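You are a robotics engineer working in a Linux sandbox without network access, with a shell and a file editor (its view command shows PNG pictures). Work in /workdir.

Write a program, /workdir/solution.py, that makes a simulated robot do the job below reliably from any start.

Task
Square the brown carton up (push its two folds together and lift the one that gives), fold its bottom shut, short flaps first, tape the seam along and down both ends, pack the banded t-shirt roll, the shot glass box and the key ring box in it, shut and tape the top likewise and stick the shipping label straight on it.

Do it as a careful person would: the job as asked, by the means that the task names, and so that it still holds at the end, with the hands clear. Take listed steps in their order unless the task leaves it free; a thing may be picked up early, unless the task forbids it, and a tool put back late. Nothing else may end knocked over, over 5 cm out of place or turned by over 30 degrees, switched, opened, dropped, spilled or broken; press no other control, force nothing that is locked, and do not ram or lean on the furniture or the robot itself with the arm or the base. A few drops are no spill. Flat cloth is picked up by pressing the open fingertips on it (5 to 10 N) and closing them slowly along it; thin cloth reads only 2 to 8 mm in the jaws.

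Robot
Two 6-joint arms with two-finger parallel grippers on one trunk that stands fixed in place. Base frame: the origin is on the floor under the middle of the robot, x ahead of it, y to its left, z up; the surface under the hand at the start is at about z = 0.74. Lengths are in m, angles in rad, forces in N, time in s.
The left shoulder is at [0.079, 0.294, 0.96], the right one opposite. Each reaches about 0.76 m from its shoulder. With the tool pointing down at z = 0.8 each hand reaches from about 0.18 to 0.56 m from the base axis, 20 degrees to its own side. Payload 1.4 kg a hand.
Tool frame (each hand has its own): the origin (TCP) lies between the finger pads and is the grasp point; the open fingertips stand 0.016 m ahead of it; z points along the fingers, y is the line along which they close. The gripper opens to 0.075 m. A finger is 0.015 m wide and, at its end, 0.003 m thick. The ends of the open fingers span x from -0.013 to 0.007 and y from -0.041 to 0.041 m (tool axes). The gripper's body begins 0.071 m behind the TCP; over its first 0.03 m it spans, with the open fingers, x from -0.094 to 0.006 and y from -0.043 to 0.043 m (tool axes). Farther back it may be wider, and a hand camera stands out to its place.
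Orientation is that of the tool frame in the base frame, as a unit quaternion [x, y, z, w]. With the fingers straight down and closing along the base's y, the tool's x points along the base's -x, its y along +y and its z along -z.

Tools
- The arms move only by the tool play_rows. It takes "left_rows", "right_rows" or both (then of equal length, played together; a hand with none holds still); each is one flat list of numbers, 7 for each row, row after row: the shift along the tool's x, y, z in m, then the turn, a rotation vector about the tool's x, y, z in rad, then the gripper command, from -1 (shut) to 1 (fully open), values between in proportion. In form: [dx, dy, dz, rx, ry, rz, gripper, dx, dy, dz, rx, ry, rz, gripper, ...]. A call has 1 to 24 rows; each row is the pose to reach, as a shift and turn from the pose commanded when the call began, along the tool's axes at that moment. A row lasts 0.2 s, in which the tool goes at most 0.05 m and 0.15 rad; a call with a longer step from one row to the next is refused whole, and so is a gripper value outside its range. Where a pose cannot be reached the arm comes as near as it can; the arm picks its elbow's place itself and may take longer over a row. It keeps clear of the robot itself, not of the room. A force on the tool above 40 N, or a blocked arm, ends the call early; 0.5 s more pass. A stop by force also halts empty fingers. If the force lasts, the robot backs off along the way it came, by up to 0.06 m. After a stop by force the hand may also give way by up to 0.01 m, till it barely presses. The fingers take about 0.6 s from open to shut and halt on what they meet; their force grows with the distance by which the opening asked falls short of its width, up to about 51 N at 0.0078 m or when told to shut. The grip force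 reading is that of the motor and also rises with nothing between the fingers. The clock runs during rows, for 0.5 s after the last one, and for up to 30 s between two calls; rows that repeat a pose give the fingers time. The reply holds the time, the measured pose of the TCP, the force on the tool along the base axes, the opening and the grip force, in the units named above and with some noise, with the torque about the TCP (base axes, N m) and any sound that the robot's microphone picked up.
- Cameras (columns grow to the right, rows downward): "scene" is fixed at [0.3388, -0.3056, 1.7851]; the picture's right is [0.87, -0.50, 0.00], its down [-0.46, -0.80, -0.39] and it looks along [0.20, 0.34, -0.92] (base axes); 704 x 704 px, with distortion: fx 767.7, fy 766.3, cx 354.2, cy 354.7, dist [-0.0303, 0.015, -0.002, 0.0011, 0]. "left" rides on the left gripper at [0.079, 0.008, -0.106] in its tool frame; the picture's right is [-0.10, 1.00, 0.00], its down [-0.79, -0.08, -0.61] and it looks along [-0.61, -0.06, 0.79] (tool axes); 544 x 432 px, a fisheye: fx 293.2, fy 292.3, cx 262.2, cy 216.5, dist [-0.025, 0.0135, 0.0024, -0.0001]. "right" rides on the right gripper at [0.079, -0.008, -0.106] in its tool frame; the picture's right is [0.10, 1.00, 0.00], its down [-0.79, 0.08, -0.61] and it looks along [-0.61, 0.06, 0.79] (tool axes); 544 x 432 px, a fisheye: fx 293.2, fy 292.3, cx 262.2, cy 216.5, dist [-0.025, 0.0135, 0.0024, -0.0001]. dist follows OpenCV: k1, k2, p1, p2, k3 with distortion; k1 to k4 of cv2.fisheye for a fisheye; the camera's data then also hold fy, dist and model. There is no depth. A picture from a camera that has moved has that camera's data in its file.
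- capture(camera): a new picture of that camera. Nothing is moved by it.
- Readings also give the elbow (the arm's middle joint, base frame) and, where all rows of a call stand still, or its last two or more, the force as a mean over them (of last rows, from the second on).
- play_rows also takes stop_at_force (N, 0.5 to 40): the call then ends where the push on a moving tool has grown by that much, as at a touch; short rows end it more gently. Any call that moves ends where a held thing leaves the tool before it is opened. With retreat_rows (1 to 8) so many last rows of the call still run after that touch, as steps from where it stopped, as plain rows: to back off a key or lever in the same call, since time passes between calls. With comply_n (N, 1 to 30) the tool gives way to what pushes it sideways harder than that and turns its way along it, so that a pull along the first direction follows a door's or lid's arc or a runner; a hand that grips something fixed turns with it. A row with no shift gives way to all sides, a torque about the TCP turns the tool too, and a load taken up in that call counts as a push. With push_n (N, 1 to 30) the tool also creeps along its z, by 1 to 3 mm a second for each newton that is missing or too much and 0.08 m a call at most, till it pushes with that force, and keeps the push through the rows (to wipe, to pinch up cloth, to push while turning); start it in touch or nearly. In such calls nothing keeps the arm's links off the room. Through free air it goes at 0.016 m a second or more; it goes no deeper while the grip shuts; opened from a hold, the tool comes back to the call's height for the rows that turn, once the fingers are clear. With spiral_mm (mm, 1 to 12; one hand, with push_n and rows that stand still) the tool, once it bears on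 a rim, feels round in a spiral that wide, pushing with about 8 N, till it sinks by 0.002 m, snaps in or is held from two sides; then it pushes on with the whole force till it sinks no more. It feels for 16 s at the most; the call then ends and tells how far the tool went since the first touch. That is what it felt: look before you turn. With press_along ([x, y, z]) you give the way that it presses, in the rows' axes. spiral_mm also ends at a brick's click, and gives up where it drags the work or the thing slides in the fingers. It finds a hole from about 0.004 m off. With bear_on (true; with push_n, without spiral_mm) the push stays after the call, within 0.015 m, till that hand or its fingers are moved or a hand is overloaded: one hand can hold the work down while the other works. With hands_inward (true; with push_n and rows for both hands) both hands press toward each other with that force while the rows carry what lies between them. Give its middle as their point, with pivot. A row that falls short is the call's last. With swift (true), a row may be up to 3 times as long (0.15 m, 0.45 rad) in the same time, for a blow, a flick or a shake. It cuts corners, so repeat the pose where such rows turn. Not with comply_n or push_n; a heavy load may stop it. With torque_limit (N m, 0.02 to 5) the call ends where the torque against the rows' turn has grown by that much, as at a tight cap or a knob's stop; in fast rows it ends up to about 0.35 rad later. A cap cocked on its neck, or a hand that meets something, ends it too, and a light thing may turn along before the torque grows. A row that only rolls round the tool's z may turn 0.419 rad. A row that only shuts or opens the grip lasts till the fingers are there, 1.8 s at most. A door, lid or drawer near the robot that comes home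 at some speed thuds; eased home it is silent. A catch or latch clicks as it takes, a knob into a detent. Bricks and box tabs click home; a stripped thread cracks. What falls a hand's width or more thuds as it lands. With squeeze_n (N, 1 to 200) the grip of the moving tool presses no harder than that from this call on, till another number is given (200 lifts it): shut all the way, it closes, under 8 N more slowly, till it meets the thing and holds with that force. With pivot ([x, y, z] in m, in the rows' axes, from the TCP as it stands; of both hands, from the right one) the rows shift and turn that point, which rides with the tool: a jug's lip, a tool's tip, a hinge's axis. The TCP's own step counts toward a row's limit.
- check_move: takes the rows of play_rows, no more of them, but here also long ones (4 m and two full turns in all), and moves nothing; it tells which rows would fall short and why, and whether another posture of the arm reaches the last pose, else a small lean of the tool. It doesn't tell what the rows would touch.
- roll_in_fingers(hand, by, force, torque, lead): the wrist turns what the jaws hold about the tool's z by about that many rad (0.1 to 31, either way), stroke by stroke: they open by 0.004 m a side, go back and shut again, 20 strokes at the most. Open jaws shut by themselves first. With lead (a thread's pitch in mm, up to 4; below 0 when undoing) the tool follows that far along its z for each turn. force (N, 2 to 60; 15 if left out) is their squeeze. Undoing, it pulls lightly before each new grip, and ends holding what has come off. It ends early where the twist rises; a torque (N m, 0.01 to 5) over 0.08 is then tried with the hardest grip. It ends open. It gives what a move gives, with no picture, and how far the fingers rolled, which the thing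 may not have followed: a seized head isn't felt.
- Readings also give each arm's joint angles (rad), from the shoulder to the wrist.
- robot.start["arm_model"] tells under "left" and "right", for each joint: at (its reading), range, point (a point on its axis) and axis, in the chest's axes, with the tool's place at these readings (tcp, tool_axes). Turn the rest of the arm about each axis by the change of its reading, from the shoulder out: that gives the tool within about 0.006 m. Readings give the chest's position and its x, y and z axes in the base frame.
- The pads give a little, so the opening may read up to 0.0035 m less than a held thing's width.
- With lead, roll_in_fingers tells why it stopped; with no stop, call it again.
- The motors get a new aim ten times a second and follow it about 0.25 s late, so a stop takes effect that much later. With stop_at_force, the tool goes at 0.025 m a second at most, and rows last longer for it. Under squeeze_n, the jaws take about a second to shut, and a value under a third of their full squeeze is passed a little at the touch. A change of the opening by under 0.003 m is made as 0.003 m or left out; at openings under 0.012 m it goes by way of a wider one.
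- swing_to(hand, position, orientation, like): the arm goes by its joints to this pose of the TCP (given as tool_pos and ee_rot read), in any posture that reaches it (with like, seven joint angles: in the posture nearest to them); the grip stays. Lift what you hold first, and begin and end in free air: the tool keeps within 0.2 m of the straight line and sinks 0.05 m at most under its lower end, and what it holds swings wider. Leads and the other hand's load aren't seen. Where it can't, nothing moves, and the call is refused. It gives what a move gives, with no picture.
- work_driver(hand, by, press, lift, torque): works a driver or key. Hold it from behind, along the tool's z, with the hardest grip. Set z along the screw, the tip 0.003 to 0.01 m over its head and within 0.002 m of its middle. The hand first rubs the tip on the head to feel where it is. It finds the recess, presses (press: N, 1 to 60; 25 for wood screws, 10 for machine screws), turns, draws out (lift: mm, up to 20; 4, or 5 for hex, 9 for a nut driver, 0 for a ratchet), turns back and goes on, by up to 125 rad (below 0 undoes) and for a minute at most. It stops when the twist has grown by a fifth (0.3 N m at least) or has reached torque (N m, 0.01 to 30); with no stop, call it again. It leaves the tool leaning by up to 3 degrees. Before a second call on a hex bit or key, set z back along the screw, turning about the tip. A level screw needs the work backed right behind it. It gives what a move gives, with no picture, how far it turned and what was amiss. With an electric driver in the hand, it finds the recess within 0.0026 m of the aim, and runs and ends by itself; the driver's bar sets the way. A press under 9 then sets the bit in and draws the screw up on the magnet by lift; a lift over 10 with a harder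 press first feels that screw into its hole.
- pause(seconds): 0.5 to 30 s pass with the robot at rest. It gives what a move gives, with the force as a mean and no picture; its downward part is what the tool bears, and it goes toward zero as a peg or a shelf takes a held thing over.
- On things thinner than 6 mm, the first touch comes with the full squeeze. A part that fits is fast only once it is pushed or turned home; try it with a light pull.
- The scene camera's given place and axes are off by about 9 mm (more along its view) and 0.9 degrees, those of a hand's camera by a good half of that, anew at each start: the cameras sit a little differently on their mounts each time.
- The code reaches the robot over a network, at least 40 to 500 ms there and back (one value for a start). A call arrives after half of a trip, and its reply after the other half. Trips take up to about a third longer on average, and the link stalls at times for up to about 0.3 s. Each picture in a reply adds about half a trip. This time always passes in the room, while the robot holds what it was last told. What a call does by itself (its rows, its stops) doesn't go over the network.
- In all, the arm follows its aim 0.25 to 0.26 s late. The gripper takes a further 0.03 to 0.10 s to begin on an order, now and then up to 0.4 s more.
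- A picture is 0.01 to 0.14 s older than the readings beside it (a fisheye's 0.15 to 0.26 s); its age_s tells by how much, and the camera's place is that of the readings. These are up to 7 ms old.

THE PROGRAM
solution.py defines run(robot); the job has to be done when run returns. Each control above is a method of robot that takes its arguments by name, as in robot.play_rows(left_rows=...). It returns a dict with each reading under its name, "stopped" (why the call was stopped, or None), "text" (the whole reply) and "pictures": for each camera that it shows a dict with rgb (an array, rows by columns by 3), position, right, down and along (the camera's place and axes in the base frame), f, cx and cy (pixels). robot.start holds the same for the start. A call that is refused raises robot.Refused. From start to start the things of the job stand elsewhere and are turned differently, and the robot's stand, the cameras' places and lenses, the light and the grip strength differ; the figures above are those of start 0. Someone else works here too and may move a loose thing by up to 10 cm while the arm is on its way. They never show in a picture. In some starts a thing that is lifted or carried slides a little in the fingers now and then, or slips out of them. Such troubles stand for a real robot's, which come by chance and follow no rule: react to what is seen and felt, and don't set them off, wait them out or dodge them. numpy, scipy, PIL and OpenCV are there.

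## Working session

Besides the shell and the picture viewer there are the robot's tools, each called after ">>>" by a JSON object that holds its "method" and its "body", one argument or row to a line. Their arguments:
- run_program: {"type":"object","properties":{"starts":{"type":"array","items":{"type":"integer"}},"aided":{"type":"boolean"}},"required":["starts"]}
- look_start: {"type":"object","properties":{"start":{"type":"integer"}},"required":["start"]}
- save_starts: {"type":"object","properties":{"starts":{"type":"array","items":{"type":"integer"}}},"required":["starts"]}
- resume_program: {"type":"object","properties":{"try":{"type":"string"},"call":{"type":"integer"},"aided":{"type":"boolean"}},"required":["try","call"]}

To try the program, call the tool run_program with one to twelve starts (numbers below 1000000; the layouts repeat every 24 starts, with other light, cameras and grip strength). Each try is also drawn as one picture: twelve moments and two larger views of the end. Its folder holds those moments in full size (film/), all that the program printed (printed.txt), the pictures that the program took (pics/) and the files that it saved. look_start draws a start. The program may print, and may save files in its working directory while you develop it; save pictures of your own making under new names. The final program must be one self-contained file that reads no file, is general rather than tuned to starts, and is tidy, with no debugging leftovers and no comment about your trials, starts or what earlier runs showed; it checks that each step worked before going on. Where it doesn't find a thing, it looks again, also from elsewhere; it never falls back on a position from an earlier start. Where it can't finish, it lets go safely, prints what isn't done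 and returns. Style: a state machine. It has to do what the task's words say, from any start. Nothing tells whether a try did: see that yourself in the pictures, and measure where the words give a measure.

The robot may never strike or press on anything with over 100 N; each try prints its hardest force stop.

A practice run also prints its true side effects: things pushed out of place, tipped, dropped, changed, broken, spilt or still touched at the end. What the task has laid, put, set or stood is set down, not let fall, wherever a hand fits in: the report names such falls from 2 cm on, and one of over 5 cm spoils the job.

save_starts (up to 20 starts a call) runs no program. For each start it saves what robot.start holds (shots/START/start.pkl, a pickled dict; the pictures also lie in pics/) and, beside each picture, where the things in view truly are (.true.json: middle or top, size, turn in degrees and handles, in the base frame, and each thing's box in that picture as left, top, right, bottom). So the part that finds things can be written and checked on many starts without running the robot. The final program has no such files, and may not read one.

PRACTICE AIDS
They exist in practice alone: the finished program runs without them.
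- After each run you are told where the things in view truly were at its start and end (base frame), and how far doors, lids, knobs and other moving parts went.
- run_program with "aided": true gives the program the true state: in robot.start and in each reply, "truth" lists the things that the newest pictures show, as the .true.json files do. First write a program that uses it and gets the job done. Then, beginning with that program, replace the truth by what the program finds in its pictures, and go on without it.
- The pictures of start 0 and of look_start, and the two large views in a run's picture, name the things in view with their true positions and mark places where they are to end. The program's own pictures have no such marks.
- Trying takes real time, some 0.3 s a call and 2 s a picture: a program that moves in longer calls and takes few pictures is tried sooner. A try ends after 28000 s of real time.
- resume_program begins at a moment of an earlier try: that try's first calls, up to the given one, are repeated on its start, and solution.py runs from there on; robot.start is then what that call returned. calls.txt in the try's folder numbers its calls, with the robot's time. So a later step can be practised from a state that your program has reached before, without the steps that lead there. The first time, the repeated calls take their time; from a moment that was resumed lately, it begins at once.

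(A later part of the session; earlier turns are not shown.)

>>> {"method": "run_program", "body": {
  "starts": [0,3,5,7,8,9],
  "aided": true
}}

```text
start 0: the program ran to its end; ended at 1157 s after 599 calls; force stops 0; side effects: none; picture: runs/086_start0/film.png
truly, at the start (base frame, m): banded t-shirt roll middle [0.368, 0.309, 0.76], turned 27.0 degrees; brown carton inside top [0.519, 0.143, 0.818], turned -118.0 degrees; shot glass box middle [0.532, -0.226, 0.762], turned -144.0 degrees; key ring box middle [0.298, -0.115, 0.753], turned 166.0 degrees; shipping label middle [0.698, -0.099, 0.815], turned -119.0 degrees; brown carton front bottom flap middle [0.48, 0.164, 0.742], turned to 0.0 degrees (shut 90.0, open 0.0); brown carton left bottom flap middle [0.498, 0.189, 0.748], turned to 0.0 degrees (shut 90.0, open 0.0); silicone wrap middle [0.472, -0.398, 0.772], turned -90.0 degrees; brown carton back bottom flap middle [0.41, 0.031, 0.751], turned to 0.0 degrees (shut 90.0, open 0.0); silicone wrap middle [0.472, -0.315, 0.772], turned -90.0 degrees; brown carton right bottom flap middle [0.4, 0.003, 0.744], turned to -0.0 degrees (shut 90.0, open 0.0); brown carton left wall middle [0.573, 0.149, 0.748], turned to 2.0 degrees (shut 90.0, open 0.0); brown carton back wall middle [0.489, -0.01, 0.751], turned to 178.0 degrees (shut 90.0, open 0.0); silicone wrap middle [0.555, -0.398, 0.772], turned -90.0 degrees; oven rack middle [0.532, -0.54, 0.799], turned -90.0 degrees; white shot glass middle [0.467, -0.676, 0.78], turned -90.0 degrees
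truly, at the end (base frame, m): brown carton middle [0.395, 0.059, 0.792], turned 45.0 degrees; shipping label middle [0.698, -0.099, 0.815], turned -119.0 degrees; brown carton left top flap middle [0.401, -0.044, 0.839], turned to 89.9 degrees (shut 90.0, open 0.0); brown carton front top flap middle [0.422, 0.032, 0.843], turned to 90.2 degrees (shut 90.0, open 0.0); brown carton back top flap middle [0.477, -0.022, 0.843], turned to 90.1 degrees (shut 90.0, open 0.0); brown carton left wall middle [0.374, -0.071, 0.792], turned to 89.6 degrees (shut 90.0, open 0.0); brown carton right top flap middle [0.498, 0.053, 0.839], turned to 89.9 degrees (shut 90.0, open 0.0); brown carton back wall middle [0.504, -0.049, 0.793], turned to 90.4 degrees (shut 90.0, open 0.0); brown carton back bottom flap middle [0.477, -0.022, 0.742], turned to 89.9 degrees (shut 90.0, open 0.0); brown carton right wall middle [0.525, 0.08, 0.792], turned to 89.6 degrees (shut 90.0, open 0.0); folded printed t-shirt middle [0.388, 0.566, 0.792], turned -90.0 degrees; folded printed t-shirt middle [0.394, 0.56, 0.771], turned -89.0 degrees; silicone wrap middle [0.472, -0.315, 0.772], turned -90.0 degrees; folded printed t-shirt middle [0.397, 0.564, 0.75], turned -91.0 degrees; silicone wrap middle [0.555, -0.315, 0.772], turned -90.0 degrees; label feeder middle [0.721, -0.112, 0.777], turned -119.0 degrees
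truly, parts that move: brown carton front bottom flap turns from 90 (shut) to 0 (open) degrees: 0 at the start, -8.1 to 90.3 on the way, 90 at the end; brown carton left bottom flap turns from 90 (shut) to 0 (open) degrees: 0 at the start, -0.4 to 96.7 on the way, 89.7 at the end; brown carton back bottom flap turns from 90 (shut) to 0 (open) degrees: 0 at the start, -7.1 to 90.3 on the way, 89.9 at the end; brown carton right bottom flap turns from 90 (shut) to 0 (open) degrees: -0 at the start, -1.2 to 95.3 on the way, 89.7 at the end; brown carton left wall turns from 90 (shut) to 0 (open) degrees: 2 at the start, 2 to 135 on the way, 89.6 at the end; brown carton back wall turns from 90 (shut) to 0 (open) degrees: 178 at the start, 45 to 178 on the way, 90.4 at the end; brown carton right wall turns from 90 (shut) to 0 (open) degrees: 2 at the start, 2 to 135 on the way, 89.6 at the end; brown carton right top flap turns from 90 (shut) to 0 (open) degrees: -0 at the start, -0.9 to 96.6 on the way, 89.9 at the end
label: the label is not to be seen
label: the label is not to be seen
label: the label is not to be seen
label: the label is not to be seen
Not done: stick the label on

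start 3: the program ran to its end; ended at 1228 s after 560 calls; force stops 0; side effects: none; picture: runs/086_start3/film.png
truly, at the start (base frame, m): banded t-shirt roll middle [0.341, 0.232, 0.76], turned -50.0 degrees; brown carton inside top [0.455, 0.008, 0.818], turned -82.0 degrees; shot glass box middle [0.315, -0.15, 0.762], turned 37.0 degrees; key ring box middle [0.55, -0.323, 0.753], turned 132.0 degrees; shipping label middle [0.696, -0.292, 0.815], turned -102.0 degrees; brown carton left bottom flap middle [0.411, 0.032, 0.748], turned to 0.0 degrees (shut 90.0, open 0.0); brown carton front bottom flap middle [0.411, 0.002, 0.742], turned to 0.0 degrees (shut 90.0, open 0.0); silicone wrap middle [0.472, -0.498, 0.772], turned -90.0 degrees; brown carton left wall middle [0.495, 0.045, 0.748], turned to 2.0 degrees (shut 90.0, open 0.0); silicone wrap middle [0.472, -0.415, 0.772], turned -90.0 degrees; white shot glass middle [0.467, -0.776, 0.78], turned -90.0 degrees; oven rack middle [0.532, -0.64, 0.799], turned -90.0 degrees; silicone wrap middle [0.555, -0.498, 0.772], turned -90.0 degrees; brown carton left top flap middle [0.579, 0.057, 0.748], turned to 0.0 degrees (shut 90.0, open 0.0); brown carton back bottom flap middle [0.433, -0.146, 0.751], turned to 0.0 degrees (shut 90.0, open 0.0); brown carton front top flap middle [0.587, 0.028, 0.742], turned to 0.0 degrees (shut 90.0, open 0.0)
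truly, at the end (base frame, m): brown carton middle [0.396, 0.09, 0.792], turned 25.0 degrees; shipping label middle [0.696, -0.292, 0.815], turned -102.0 degrees; red tape gun middle [0.566, 0.34, 0.769], turned 69.0 degrees; brown carton right wall middle [0.526, 0.066, 0.792], turned to 89.6 degrees (shut 90.0, open 0.0); brown carton right top flap middle [0.492, 0.05, 0.839], turned to 89.9 degrees (shut 90.0, open 0.0); brown carton front top flap middle [0.413, 0.056, 0.843], turned to 90.2 degrees (shut 90.0, open 0.0); brown carton back top flap middle [0.446, -0.014, 0.843], turned to 90.2 degrees (shut 90.0, open 0.0); folded printed t-shirt middle [0.388, 0.466, 0.792], turned -90.0 degrees; folded printed t-shirt middle [0.394, 0.46, 0.771], turned -89.0 degrees; folded printed t-shirt middle [0.397, 0.464, 0.75], turned -91.0 degrees; brown carton back wall middle [0.462, -0.049, 0.792], turned to 90.4 degrees (shut 90.0, open 0.0); brown carton left top flap middle [0.367, -0.008, 0.839], turned to 89.9 degrees (shut 90.0, open 0.0); brown carton left wall middle [0.333, -0.025, 0.792], turned to 89.6 degrees (shut 90.0, open 0.0); silicone wrap middle [0.472, -0.415, 0.772], turned -90.0 degrees; silicone wrap middle [0.472, -0.498, 0.772], turned -90.0 degrees; silicone wrap middle [0.555, -0.415, 0.772], turned -90.0 degrees
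truly, parts that move: brown carton left bottom flap turns from 90 (shut) to 0 (open) degrees: 0 at the start, -1.8 to 96.6 on the way, 89.7 at the end; brown carton front bottom flap turns from 90 (shut) to 0 (open) degrees: 0 at the start, -6.4 to 90.3 on the way, 90 at the end; brown carton left wall turns from 90 (shut) to 0 (open) degrees: 2 at the start, 2 to 135 on the way, 89.6 at the end; brown carton left top flap turns from 90 (shut) to 0 (open) degrees: 0 at the start, 0 to 92.7 on the way, 89.9 at the end; brown carton back bottom flap turns from 90 (shut) to 0 (open) degrees: 0 at the start, -12 to 90.3 on the way, 90 at the end; brown carton front top flap turns from 90 (shut) to 0 (open) degrees: 0 at the start, -0.5 to 90.3 on the way, 90.2 at the end; brown carton right bottom flap turns from 90 (shut) to 0 (open) degrees: -0 at the start, -0 to 94.3 on the way, 89.7 at the end; brown carton back wall turns from 90 (shut) to 0 (open) degrees: 178 at the start, 45 to 178 on the way, 90.4 at the end
park: the shot glass box is not in the jaws
return_gun: the tape gun is not in the jaws
return_gun: the tape gun is not in the jaws
return_gun: the tape gun is not in the jaws
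return_gun: the tape gun is not in the jaws
Not done: put the tape gun back; stick the label on

start 5: the program ran to its end; ended at 1109 s after 490 calls; force stops 0; side effects: none; picture: runs/086_start5/film.png
truly, at the start (base frame, m): banded t-shirt roll middle [0.305, 0.055, 0.76], turned -91.0 degrees; brown carton inside top [0.43, 0.189, 0.818], turned -86.0 degrees; shot glass box middle [0.469, -0.14, 0.762], turned -164.0 degrees; key ring box middle [0.297, -0.179, 0.753], turned -123.0 degrees; shipping label middle [0.622, -0.125, 0.815], turned -90.0 degrees; silicone wrap middle [0.422, -0.348, 0.772], turned -90.0 degrees; brown carton left bottom flap middle [0.387, 0.216, 0.748], turned to 0.0 degrees (shut 90.0, open 0.0); silicone wrap middle [0.422, -0.265, 0.772], turned -90.0 degrees; brown carton front bottom flap middle [0.385, 0.185, 0.742], turned to 0.0 degrees (shut 90.0, open 0.0); white shot glass middle [0.417, -0.626, 0.78], turned -90.0 degrees; oven rack middle [0.482, -0.49, 0.799], turned -90.0 degrees; silicone wrap middle [0.505, -0.348, 0.772], turned -90.0 degrees; brown carton left wall middle [0.472, 0.222, 0.748], turned to 2.0 degrees (shut 90.0, open 0.0); silicone wrap middle [0.505, -0.265, 0.772], turned -90.0 degrees; brown carton back bottom flap middle [0.397, 0.036, 0.751], turned to 0.0 degrees (shut 90.0, open 0.0); brown carton left top flap middle [0.556, 0.229, 0.748], turned to 0.0 degrees (shut 90.0, open 0.0)
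truly, at the end (base frame, m): brown carton middle [0.413, 0.073, 0.866], turned -155.0 degrees; banded t-shirt roll middle [0.282, 0.317, 0.76], turned 59.0 degrees; brown carton inside top [0.445, 0.004, 0.911], turned -155.0 degrees; shot glass box middle [0.283, -0.319, 0.762], turned 165.0 degrees; key ring box middle [0.262, -0.416, 0.753], turned -120.0 degrees; shipping label middle [0.622, -0.125, 0.815], turned -90.0 degrees; red tape gun middle [0.474, 0.376, 0.769], turned 78.0 degrees; silicone wrap middle [0.422, -0.265, 0.772], turned -90.0 degrees; silicone wrap middle [0.422, -0.348, 0.772], turned -90.0 degrees; brown carton left wall middle [0.542, 0.048, 0.866], turned to 89.7 degrees (shut 90.0, open 0.0); brown carton right wall middle [0.348, -0.041, 0.866], turned to 89.7 degrees (shut 90.0, open 0.0); brown carton right bottom flap middle [0.382, -0.025, 0.913], turned to 89.9 degrees (shut 90.0, open 0.0); silicone wrap middle [0.505, -0.265, 0.772], turned -90.0 degrees; brown carton front bottom flap middle [0.429, 0.039, 0.917], turned to 90.2 degrees (shut 90.0, open 0.0); silicone wrap middle [0.505, -0.348, 0.772], turned -90.0 degrees; brown carton left bottom flap middle [0.507, 0.032, 0.913], turned to 89.9 degrees (shut 90.0, open 0.0)
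truly, parts that move: brown carton left bottom flap turns from 90 (shut) to 0 (open) degrees: 0 at the start, -1.5 to 94.9 on the way, 89.9 at the end; brown carton front bottom flap turns from 90 (shut) to 0 (open) degrees: 0 at the start, -6.4 to 90.3 on the way, 90.2 at the end; brown carton left wall turns from 90 (shut) to 0 (open) degrees: 2 at the start, 2 to 135 on the way, 89.7 at the end; brown carton back bottom flap turns from 90 (shut) to 0 (open) degrees: 0 at the start, -8.4 to 90.3 on the way, 90.2 at the end; brown carton left top flap turns from 90 (shut) to 0 (open) degrees: 0 at the start, 0 to 0 on the way, 0 at the end; brown carton right bottom flap turns from 90 (shut) to 0 (open) degrees: -0 at the start, -0.1 to 93.2 on the way, 89.9 at the end; brown carton back wall turns from 90 (shut) to 0 (open) degrees: 178 at the start, 45 to 178 on the way, 90.3 at the end; brown carton right wall turns from 90 (shut) to 0 (open) degrees: 2 at the start, 2 to 135 on the way, 89.7 at the end
tape: the tape gun does not sit in the hand as it should
tape: the tape gun does not sit in the hand as it should
tape: the tape gun does not sit in the hand as it should
tape: the tape gun does not sit in the hand as it should
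Not done: fold and tape the bottom; pack the goods; fold and tape the top; put the tape gun back; stick the label on

start 7: the program ran to its end; ended at 1195 s after 584 calls; force stops 0; side effects: none; picture: runs/086_start7/film.png
truly, at the start (base frame, m): banded t-shirt roll middle [0.28, 0.068, 0.76], turned 82.0 degrees; brown carton inside top [0.467, 0.06, 0.818], turned -90.0 degrees; shot glass box middle [0.346, -0.31, 0.762], turned -91.0 degrees; key ring box middle [0.303, -0.128, 0.753], turned -100.0 degrees; shipping label middle [0.492, -0.28, 0.815], turned -103.0 degrees; brown carton left bottom flap middle [0.426, 0.09, 0.748], turned to 0.0 degrees (shut 90.0, open 0.0); brown carton front bottom flap middle [0.422, 0.06, 0.742], turned to 0.0 degrees (shut 90.0, open 0.0); brown carton back bottom flap middle [0.422, -0.09, 0.751], turned to 0.0 degrees (shut 90.0, open 0.0); brown carton left wall middle [0.511, 0.09, 0.748], turned to 2.0 degrees (shut 90.0, open 0.0); label feeder middle [0.517, -0.286, 0.777], turned -103.0 degrees; brown carton back wall middle [0.511, -0.09, 0.751], turned to 178.0 degrees (shut 90.0, open 0.0); silicone wrap middle [0.422, -0.415, 0.772], turned -90.0 degrees; red tape gun middle [0.557, 0.26, 0.769], turned 4.0 degrees; brown carton left top flap middle [0.596, 0.089, 0.748], turned to 0.0 degrees (shut 90.0, open 0.0); folded printed t-shirt middle [0.338, 0.466, 0.792], turned -90.0 degrees; brown carton front top flap middle [0.6, 0.059, 0.742], turned to 0.0 degrees (shut 90.0, open 0.0)
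truly, at the end (base frame, m): brown carton middle [0.392, 0.084, 0.792], turned 25.0 degrees; shipping label middle [0.421, 0.037, 0.845], turned -64.0 degrees; folded printed t-shirt middle [0.338, 0.466, 0.792], turned -90.0 degrees; folded printed t-shirt middle [0.344, 0.46, 0.771], turned -89.0 degrees; folded printed t-shirt middle [0.347, 0.464, 0.75], turned -91.0 degrees; silicone wrap middle [0.422, -0.415, 0.772], turned -90.0 degrees; silicone wrap middle [0.422, -0.498, 0.772], turned -90.0 degrees; silicone wrap middle [0.505, -0.415, 0.772], turned -90.0 degrees; silicone wrap middle [0.505, -0.498, 0.772], turned -90.0 degrees; label feeder middle [0.518, -0.286, 0.777], turned -104.0 degrees; brown carton front top flap middle [0.408, 0.049, 0.843], turned to 90.2 degrees (shut 90.0, open 0.0); red tape gun middle [0.556, 0.259, 0.769], turned 4.0 degrees; brown carton left top flap middle [0.362, -0.014, 0.839], turned to 89.9 degrees (shut 90.0, open 0.0); oven rack middle [0.482, -0.64, 0.799], turned -90.0 degrees; brown carton left wall middle [0.327, -0.03, 0.792], turned to 89.6 degrees (shut 90.0, open 0.0); brown carton right top flap middle [0.487, 0.043, 0.839], turned to 89.9 degrees (shut 90.0, open 0.0)
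truly, parts that move: brown carton left bottom flap turns from 90 (shut) to 0 (open) degrees: 0 at the start, -2.1 to 100.6 on the way, 89.7 at the end; brown carton front bottom flap turns from 90 (shut) to 0 (open) degrees: 0 at the start, -6.5 to 90.3 on the way, 90 at the end; brown carton back bottom flap turns from 90 (shut) to 0 (open) degrees: 0 at the start, -12.1 to 90.3 on the way, 90 at the end; brown carton left wall turns from 90 (shut) to 0 (open) degrees: 2 at the start, 2 to 135 on the way, 89.6 at the end; brown carton back wall turns from 90 (shut) to 0 (open) degrees: 178 at the start, 45 to 178 on the way, 90.4 at the end; brown carton left top flap turns from 90 (shut) to 0 (open) degrees: 0 at the start, 0 to 93 on the way, 89.9 at the end; brown carton front top flap turns from 90 (shut) to 0 (open) degrees: 0 at the start, -2.3 to 90.3 on the way, 90.2 at the end; brown carton back top flap turns from 90 (shut) to 0 (open) degrees: 0 at the start, -4.4 to 90.3 on the way, 90.1 at the end
park: the key ring box is not in the jaws
tape: stopped in row 10 (left hand): the arm was blocked; the commanded pose is now the measured one

start 8: the program ran to its end; ended at 1114 s after 519 calls; force stops 0; side effects: none; picture: runs/086_start8/film.png
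truly, at the start (base frame, m): banded t-shirt roll middle [0.333, 0.333, 0.76], turned 118.0 degrees; brown carton inside top [0.398, 0.109, 0.818], turned -97.0 degrees; shot glass box middle [0.49, -0.223, 0.762], turned 16.0 degrees; key ring box middle [0.326, -0.229, 0.753], turned -64.0 degrees; shipping label middle [0.598, -0.227, 0.815], turned -83.0 degrees; brown carton left bottom flap middle [0.362, 0.144, 0.748], turned to 0.0 degrees (shut 90.0, open 0.0); brown carton front bottom flap middle [0.354, 0.115, 0.742], turned to 0.0 degrees (shut 90.0, open 0.0); brown carton left wall middle [0.446, 0.134, 0.748], turned to 2.0 degrees (shut 90.0, open 0.0); silicone wrap middle [0.422, -0.398, 0.772], turned -90.0 degrees; brown carton back bottom flap middle [0.336, -0.034, 0.751], turned to 0.0 degrees (shut 90.0, open 0.0); silicone wrap middle [0.422, -0.315, 0.772], turned -90.0 degrees; brown carton right bottom flap middle [0.336, -0.065, 0.744], turned to -0.0 degrees (shut 90.0, open 0.0); brown carton back wall middle [0.424, -0.045, 0.751], turned to 178.0 degrees (shut 90.0, open 0.0); brown carton left top flap middle [0.53, 0.123, 0.748], turned to 0.0 degrees (shut 90.0, open 0.0); silicone wrap middle [0.505, -0.398, 0.772], turned -90.0 degrees; brown carton front top flap middle [0.531, 0.093, 0.742], turned to 0.0 degrees (shut 90.0, open 0.0)
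truly, at the end (base frame, m): brown carton middle [0.384, 0.077, 0.792], turned 26.0 degrees; shipping label middle [0.414, 0.031, 0.845], turned -63.0 degrees; silicone wrap middle [0.422, -0.398, 0.772], turned -90.0 degrees; silicone wrap middle [0.422, -0.315, 0.772], turned -90.0 degrees; folded printed t-shirt middle [0.338, 0.566, 0.792], turned -90.0 degrees; folded printed t-shirt middle [0.344, 0.56, 0.771], turned -89.0 degrees; silicone wrap middle [0.505, -0.398, 0.772], turned -90.0 degrees; folded printed t-shirt middle [0.347, 0.564, 0.75], turned -91.0 degrees; silicone wrap middle [0.505, -0.315, 0.772], turned -90.0 degrees; oven rack middle [0.482, -0.54, 0.799], turned -90.0 degrees; white shot glass middle [0.417, -0.676, 0.78], turned -90.0 degrees; brown carton front top flap middle [0.4, 0.043, 0.843], turned to 90.2 degrees (shut 90.0, open 0.0); brown carton left top flap middle [0.356, -0.022, 0.839], turned to 89.9 degrees (shut 90.0, open 0.0); brown carton left wall middle [0.322, -0.039, 0.792], turned to 89.6 degrees (shut 90.0, open 0.0); brown carton back top flap middle [0.435, -0.026, 0.843], turned to 90.1 degrees (shut 90.0, open 0.0); brown carton back wall middle [0.452, -0.061, 0.792], turned to 90.4 degrees (shut 90.0, open 0.0)
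truly, parts that move: brown carton left bottom flap turns from 90 (shut) to 0 (open) degrees: 0 at the start, -2.3 to 99.7 on the way, 89.7 at the end; brown carton front bottom flap turns from 90 (shut) to 0 (open) degrees: 0 at the start, -7.8 to 90.3 on the way, 89.9 at the end; brown carton left wall turns from 90 (shut) to 0 (open) degrees: 2 at the start, 2 to 135 on the way, 89.6 at the end; brown carton back bottom flap turns from 90 (shut) to 0 (open) degrees: 0 at the start, -11.1 to 90.2 on the way, 90 at the end; brown carton right bottom flap turns from 90 (shut) to 0 (open) degrees: -0 at the start, -0 to 93.9 on the way, 89.7 at the end; brown carton back wall turns from 90 (shut) to 0 (open) degrees: 178 at the start, 45 to 178 on the way, 90.4 at the end; brown carton left top flap turns from 90 (shut) to 0 (open) degrees: 0 at the start, 0 to 93.8 on the way, 89.9 at the end; brown carton front top flap turns from 90 (shut) to 0 (open) degrees: 0 at the start, -0.3 to 90.3 on the way, 90.2 at the end

start 9: the program ran to its end; ended at 1234 s after 535 calls; force stops 0; side effects: none; picture: runs/086_start9/film.png
truly, at the start (base frame, m): brown carton middle [0.42, 0.081, 0.742], turned -54.0 degrees; banded t-shirt roll middle [0.289, 0.291, 0.76], turned -150.0 degrees; brown carton inside top [0.384, 0.055, 0.818], turned -54.0 degrees; shot glass box middle [0.253, -0.227, 0.762], turned 134.0 degrees; key ring box middle [0.277, -0.098, 0.753], turned 159.0 degrees; shipping label middle [0.65, -0.209, 0.815], turned -116.0 degrees; brown carton back bottom flap middle [0.436, -0.092, 0.751], turned to 0.0 degrees (shut 90.0, open 0.0); brown carton left bottom flap middle [0.333, 0.056, 0.748], turned to 0.0 degrees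 (shut 90.0, open 0.0); brown carton left wall middle [0.402, 0.106, 0.748], turned to 2.0 degrees (shut 90.0, open 0.0); brown carton front bottom flap middle [0.348, 0.029, 0.742], turned to 0.0 degrees (shut 90.0, open 0.0); brown carton left top flap middle [0.471, 0.156, 0.748], turned to 0.0 degrees (shut 90.0, open 0.0); brown carton back wall middle [0.508, -0.04, 0.751], turned to 178.0 degrees (shut 90.0, open 0.0); silicone wrap middle [0.422, -0.365, 0.772], turned -90.0 degrees; brown carton front top flap middle [0.492, 0.134, 0.742], turned to 0.0 degrees (shut 90.0, open 0.0); silicone wrap middle [0.505, -0.365, 0.772], turned -90.0 degrees; brown carton back top flap middle [0.58, 0.012, 0.751], turned to 0.0 degrees (shut 90.0, open 0.0)
truly, at the end (base frame, m): brown carton middle [0.39, 0.084, 0.792], turned 26.0 degrees; shipping label middle [0.423, 0.039, 0.845], turned -64.0 degrees; folded printed t-shirt middle [0.338, 0.516, 0.792], turned -90.0 degrees; silicone wrap middle [0.422, -0.365, 0.772], turned -90.0 degrees; folded printed t-shirt middle [0.344, 0.51, 0.771], turned -89.0 degrees; silicone wrap middle [0.422, -0.448, 0.772], turned -90.0 degrees; folded printed t-shirt middle [0.347, 0.514, 0.75], turned -91.0 degrees; silicone wrap middle [0.505, -0.365, 0.772], turned -90.0 degrees; silicone wrap middle [0.505, -0.448, 0.772], turned -90.0 degrees; oven rack middle [0.482, -0.59, 0.799], turned -90.0 degrees; brown carton front top flap middle [0.407, 0.05, 0.843], turned to 90.2 degrees (shut 90.0, open 0.0); brown carton left top flap middle [0.363, -0.015, 0.839], turned to 89.9 degrees (shut 90.0, open 0.0); brown carton left wall middle [0.329, -0.032, 0.792], turned to 89.5 degrees (shut 90.0, open 0.0); white shot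 glass middle [0.417, -0.726, 0.78], turned -90.0 degrees; brown carton right top flap middle [0.487, 0.046, 0.839], turned to 89.9 degrees (shut 90.0, open 0.0); hold-down cross middle [0.624, -0.425, 0.748], turned -87.0 degrees
truly, parts that move: brown carton back bottom flap turns from 90 (shut) to 0 (open) degrees: 0 at the start, -18.2 to 90.3 on the way, 90 at the end; brown carton left bottom flap turns from 90 (shut) to 0 (open) degrees: 0 at the start, -2.2 to 104.1 on the way, 89.7 at the end; brown carton left wall turns from 90 (shut) to 0 (open) degrees: 2 at the start, 2 to 135 on the way, 89.5 at the end; brown carton front bottom flap turns from 90 (shut) to 0 (open) degrees: 0 at the start, -7.3 to 90.3 on the way, 90 at the end; brown carton left top flap turns from 90 (shut) to 0 (open) degrees: 0 at the start, 0 to 90.1 on the way, 89.9 at the end; brown carton back wall turns from 90 (shut) to 0 (open) degrees: 178 at the start, 45 to 178 on the way, 90.5 at the end; brown carton front top flap turns from 90 (shut) to 0 (open) degrees: 0 at the start, -0.6 to 90.3 on the way, 90.2 at the end; brown carton back top flap turns from 90 (shut) to 0 (open) degrees: 0 at the start, -2.8 to 90.3 on the way, 90.1 at the end
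```

```bash
cd /workdir
sed -n '/== return_gun/,$p' runs/086_start0/log.txt | cut -c1-170 | head -32; echo; sed -n '/== return_gun/,$p' runs/086_start3/log.txt | cut -c1-170 | head -14; grep "return_gun" runs/086_start3/moves.txt | sed -n 1,12p | cut -c1-170; echo; sed -n '/== tape/,$p' runs/086_start5/log.txt | cut -c1-170 | head -24
```

```text
== return_gun #474 t=926
  #476 scene find_thing tape gun [0.518 0.267 0.769] yaw 70.0 | off [-3.2  2.8  0. ] 0.0 (0.4s)
  #478 left still_there tape gun 0.86 [-1.3 -7.7  0. ]
== label #487 t=950
  #488 scene find_thing label [ 0.694 -0.1    0.815] yaw -29.0 | off [-4.1 -0.5  0. ] 0.0 (0.6s)
  #489 scene find_carton c [0.426 0.015 0.793] yaw 24.4 up 1.00 shear -0 flaps [90. 90. 90. 90.] | off [-3.  -1.8  1. ] 0.2 shear 0 flaps [ 0. -0.  0. -0.] (0.1s)
label 25 [20, -1]
label print [-54.938  32.625] 63.9375 0.411
label print [-56.188  33.   ] 63.4375 0.4113
label print [-28.813 -45.5  ] -28.3125 0.382
label print [-28.25  -95.625] -18.0625 0.3471
label print [-18.063 -16.   ] 3.4375 0.3622
** TROUBLE label #508 the label is not to be seen ['label:2047', 'search:1249']
== label #514 t=999
  #515 scene find_thing label [ 0.694 -0.099  0.815] yaw -29.0 | off [-4.2 -0.4  0. ] 0.0 (0.6s)
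  #517 scene find_carton c [0.437 0.002 0.793] yaw 36.3 up 1.00 shear -0 flaps [90. 90. 90. 90.] | off [-3.1 -1.8  1. ] 0.3 shear 0 flaps [ 0. -0.  0. -0.] (0.1s)
label 25 [10, -1]
label print [-47.313  37.625] 56.625 0.3026
label print [-62.438  49.5  ] 47.0 0.3527
label print [-33.875 -35.125] -32.625 0.3718
label print [-45.   -32.25] -49.5 0.2664
label print [39.687  1.625] 57.3125 0.2364
label print [-18.625 -13.75 ] -4.625 0.3482
   >> #534 left hand out of reach, approached as far as the arm can: row 7 (row 7: the arm would meet the other arm; short by 0.014 m and 0.0
** TROUBLE label #537 the label is not to be seen ['label:2047', 'search:1249']
== label #543 t=1052
  #544 scene find_thing label [ 0.694 -0.1    0.815] yaw -29.0 | off [-4.1 -0.5  0. ] 0.0 (0.6s)
  #546 scene find_carton c [0.44  0.002 0.793] yaw 39.3 up 1.00 shear 0 flaps [90. 90. 90. 90.] | off [-3.2 -1.9  1. ] 0.5 shear 0 flaps [ 0. -0.  0. -0.] (0.1s)
label 25 [10, -1]
label print [-59.5  46.5] 50.5 0.3097
label print [-64.375  48.   ] 47.1875 0.3437
label print [-36.438 -33.125] -31.625 0.3742

== return_gun #503 t=1121
  #505 scene find_thing tape gun [0.547 0.25  0.769] yaw 68.8 | off [-2.2  3.5  0. ] -0.2 (0.4s)
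  #507 left still_there tape gun 0.83 [ -3.8 -11.4   1. ]
  #508 scene still_there tape gun -1.0 None
  #510 scene find_thing tape gun [0.547 0.25  0.769] yaw 69.0 | off [-2.   3.5  0. ] 0.0 (0.4s)
** TROUBLE return_gun #512 the tape gun is not in the jaws ['return_gun:2012', 'move_gun:1703', 'pick_up:1283']
== return_gun #518 t=1150
  #520 scene find_thing tape gun [0.547 0.25  0.769] yaw 69.0 | off [-2.   3.3  0. ] 0.0 (0.5s)
  #522 left still_there tape gun 0.82 [ -3.8 -10.3   1. ]
  #523 scene still_there tape gun -1.0 None
  #525 scene find_thing tape gun [0.547 0.25  0.769] yaw 68.8 | off [-2.2  3.5  0. ] -0.2 (0.4s)
** TROUBLE return_gun #527 the tape gun is not in the jaws ['return_gun:2012', 'move_gun:1703', 'pick_up:1283']
== return_gun #532 t=1176
  #534 scene find_thing tape gun [0.547 0.25  0.769] yaw 69.0 | off [-2.   3.5  0. ] 0.0 (0.4s)
#504 return_gun 2012 l 17 at [ 300  302 1003] F [2 0 0] q [ 0.   -0.23  0.    1.93  1.15  1.58 -0.  ] gap 0.0597
#506 return_gun 2012 l 12 at [545 243 819] F [-2  0  0] q [0.24 0.91 0.   1.17 0.97 2.18 1.41] gap 0.0597
#509 return_gun 2012 l 12 at [ 305  302 1002] F [ 1 -1  1] q [ 0.01 -0.21  0.    1.92  1.13  1.58  0.  ] gap 0.0597
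#511 return_gun 2012 l 12 at [545 242 819] F [-3  0  0] q [0.24 0.9  0.   1.18 0.97 2.18 1.41] gap 0.0597
#512 return_gun 2012 l 4 at [566 263 790] F [-6  0  8] q [0.17 0.95 0.   1.21 0.79 2.11 1.31] gap 0.0597
#513 return_gun None l 1 at [565 260 791] F [ 8 -2  1] q [0.18 0.94 0.   1.21 0.79 2.1  1.31] gap 0.0597
#514 return_gun None l 5 at [565 262 791] F [ 2 -1  1] q [0.17 0.94 0.   1.22 0.79 2.1  1.31] gap 0.0597
#515 return_gun None l 5 at [553 243 839] F [ 0  1 -1] q [0.22 0.86 0.   1.17 0.96 2.1  1.36] gap 0.0597
#516 return_gun None r 1 at [ 291 -299 1000] F [0 1 0] q [ 0.   -0.22  0.    1.94  1.17  1.57  0.04] gap 0.0695
#517 return_gun None r 5 at [ 292 -299 1000] F [0 1 1] q [ 0.   -0.22  0.    1.94  1.17  1.57  0.04] gap 0.0695
#518 return_gun None r 4 at [ 278 -298 1057] F [-3 -1 -6] q [ 0.   -0.23  0.    1.71  1.4   1.57  0.04] gap 0.0695
#519 return_gun 2012 l 11 at [ 300  301 1004] F [1 0 1] q [ 0.01 -0.23  0.    1.92  1.15  1.58  0.01] gap 0.0597

== tape #266 t=648
  #268 left still_there tape gun 0.89 [ 3.  -1.5  0.5]
  #274 gun_grip: roller off [-0.8 -0.7 -1.3]
top -0.0038
  #278 gun_grip: roller off [-0.5 -0.6 -2.3]
   >> #279 heard: rip
  check wall #280 c [0.428 0.01  0.866] yaw 23.5 up 1.00 shear 0 flaps [90. 90. 90. 90.] true roller [-119.    4.  -48.]
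roller [-112.496  -48.897] 1
   >> #281 heard: rip
  edge [  0.    -15.586]
  edge [ -1.265 -10.111]
  edge [-1.221 -8.465]
  edge [-1.33  -6.711]
  edge [-1.634 -3.758]
  edge [-0.862 -1.454]
  edge [-0.587  0.503]
   >> #288 heard: rip
  edge [25.236 17.585]
   >> #289 heard: rip
  check top #290 c [0.428 0.01  0.866] yaw 23.6 up 1.00 shear 0 flaps [90. 90. 90. 90.] true roller [-68.  -1.  13.]
roller [-63.762   7.805] 4
  #293 gun_grip: roller off [-0.2  0.  -1.6]
   >> #294 heard: rip, rip
   >> #295 heard: rip, rip
```

```bash
cd /workdir; wc -l src/*; ls; ls dev
```

```text
   138 src/1_geometry.py
   360 src/2_arms.py
    94 src/3_things.py
    74 src/4_camera.py
   177 src/5_eyes.py
   189 src/5_eyes_carton.py
   128 src/6_calibration.py
   189 src/7_bench.py
   729 src/8_job.py
  2078 total
__pycache__
dev
pics
runs
shots
solution.py
src
start0
tmp
x
build
cam.py
cmap
crop.py
dbg.py
dry
dryall
dryrun
e1.py
e10.py
e11.py
e12.py
e13.py
e14.py
e15.py
e16.py
e17.py
e18.py
e19.py
e2.py
e20.py
e21.py
e22.py
e23.py
e24.py
e25.py
e26.py
e27.py
e28.py
e29.py
e3.py
e30.py
e31.py
e32.py
e33.py
e34.py
e35.py
e36.py
e37.py
e38.py
e39.py
e4.py
e40.py
e41.py
e42.py
e43.py
e44.py
e5.py
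e6.py
e7.py
e8.py
e9.py
ed.py
flaps.py
gun.py
harness.py
kin.py
last
lib.py
mk.sh
mont.py
off.py
pic
plan.py
rig.py
show
steps.py
tc.py
tcar.py
vc
x_arm.py
```

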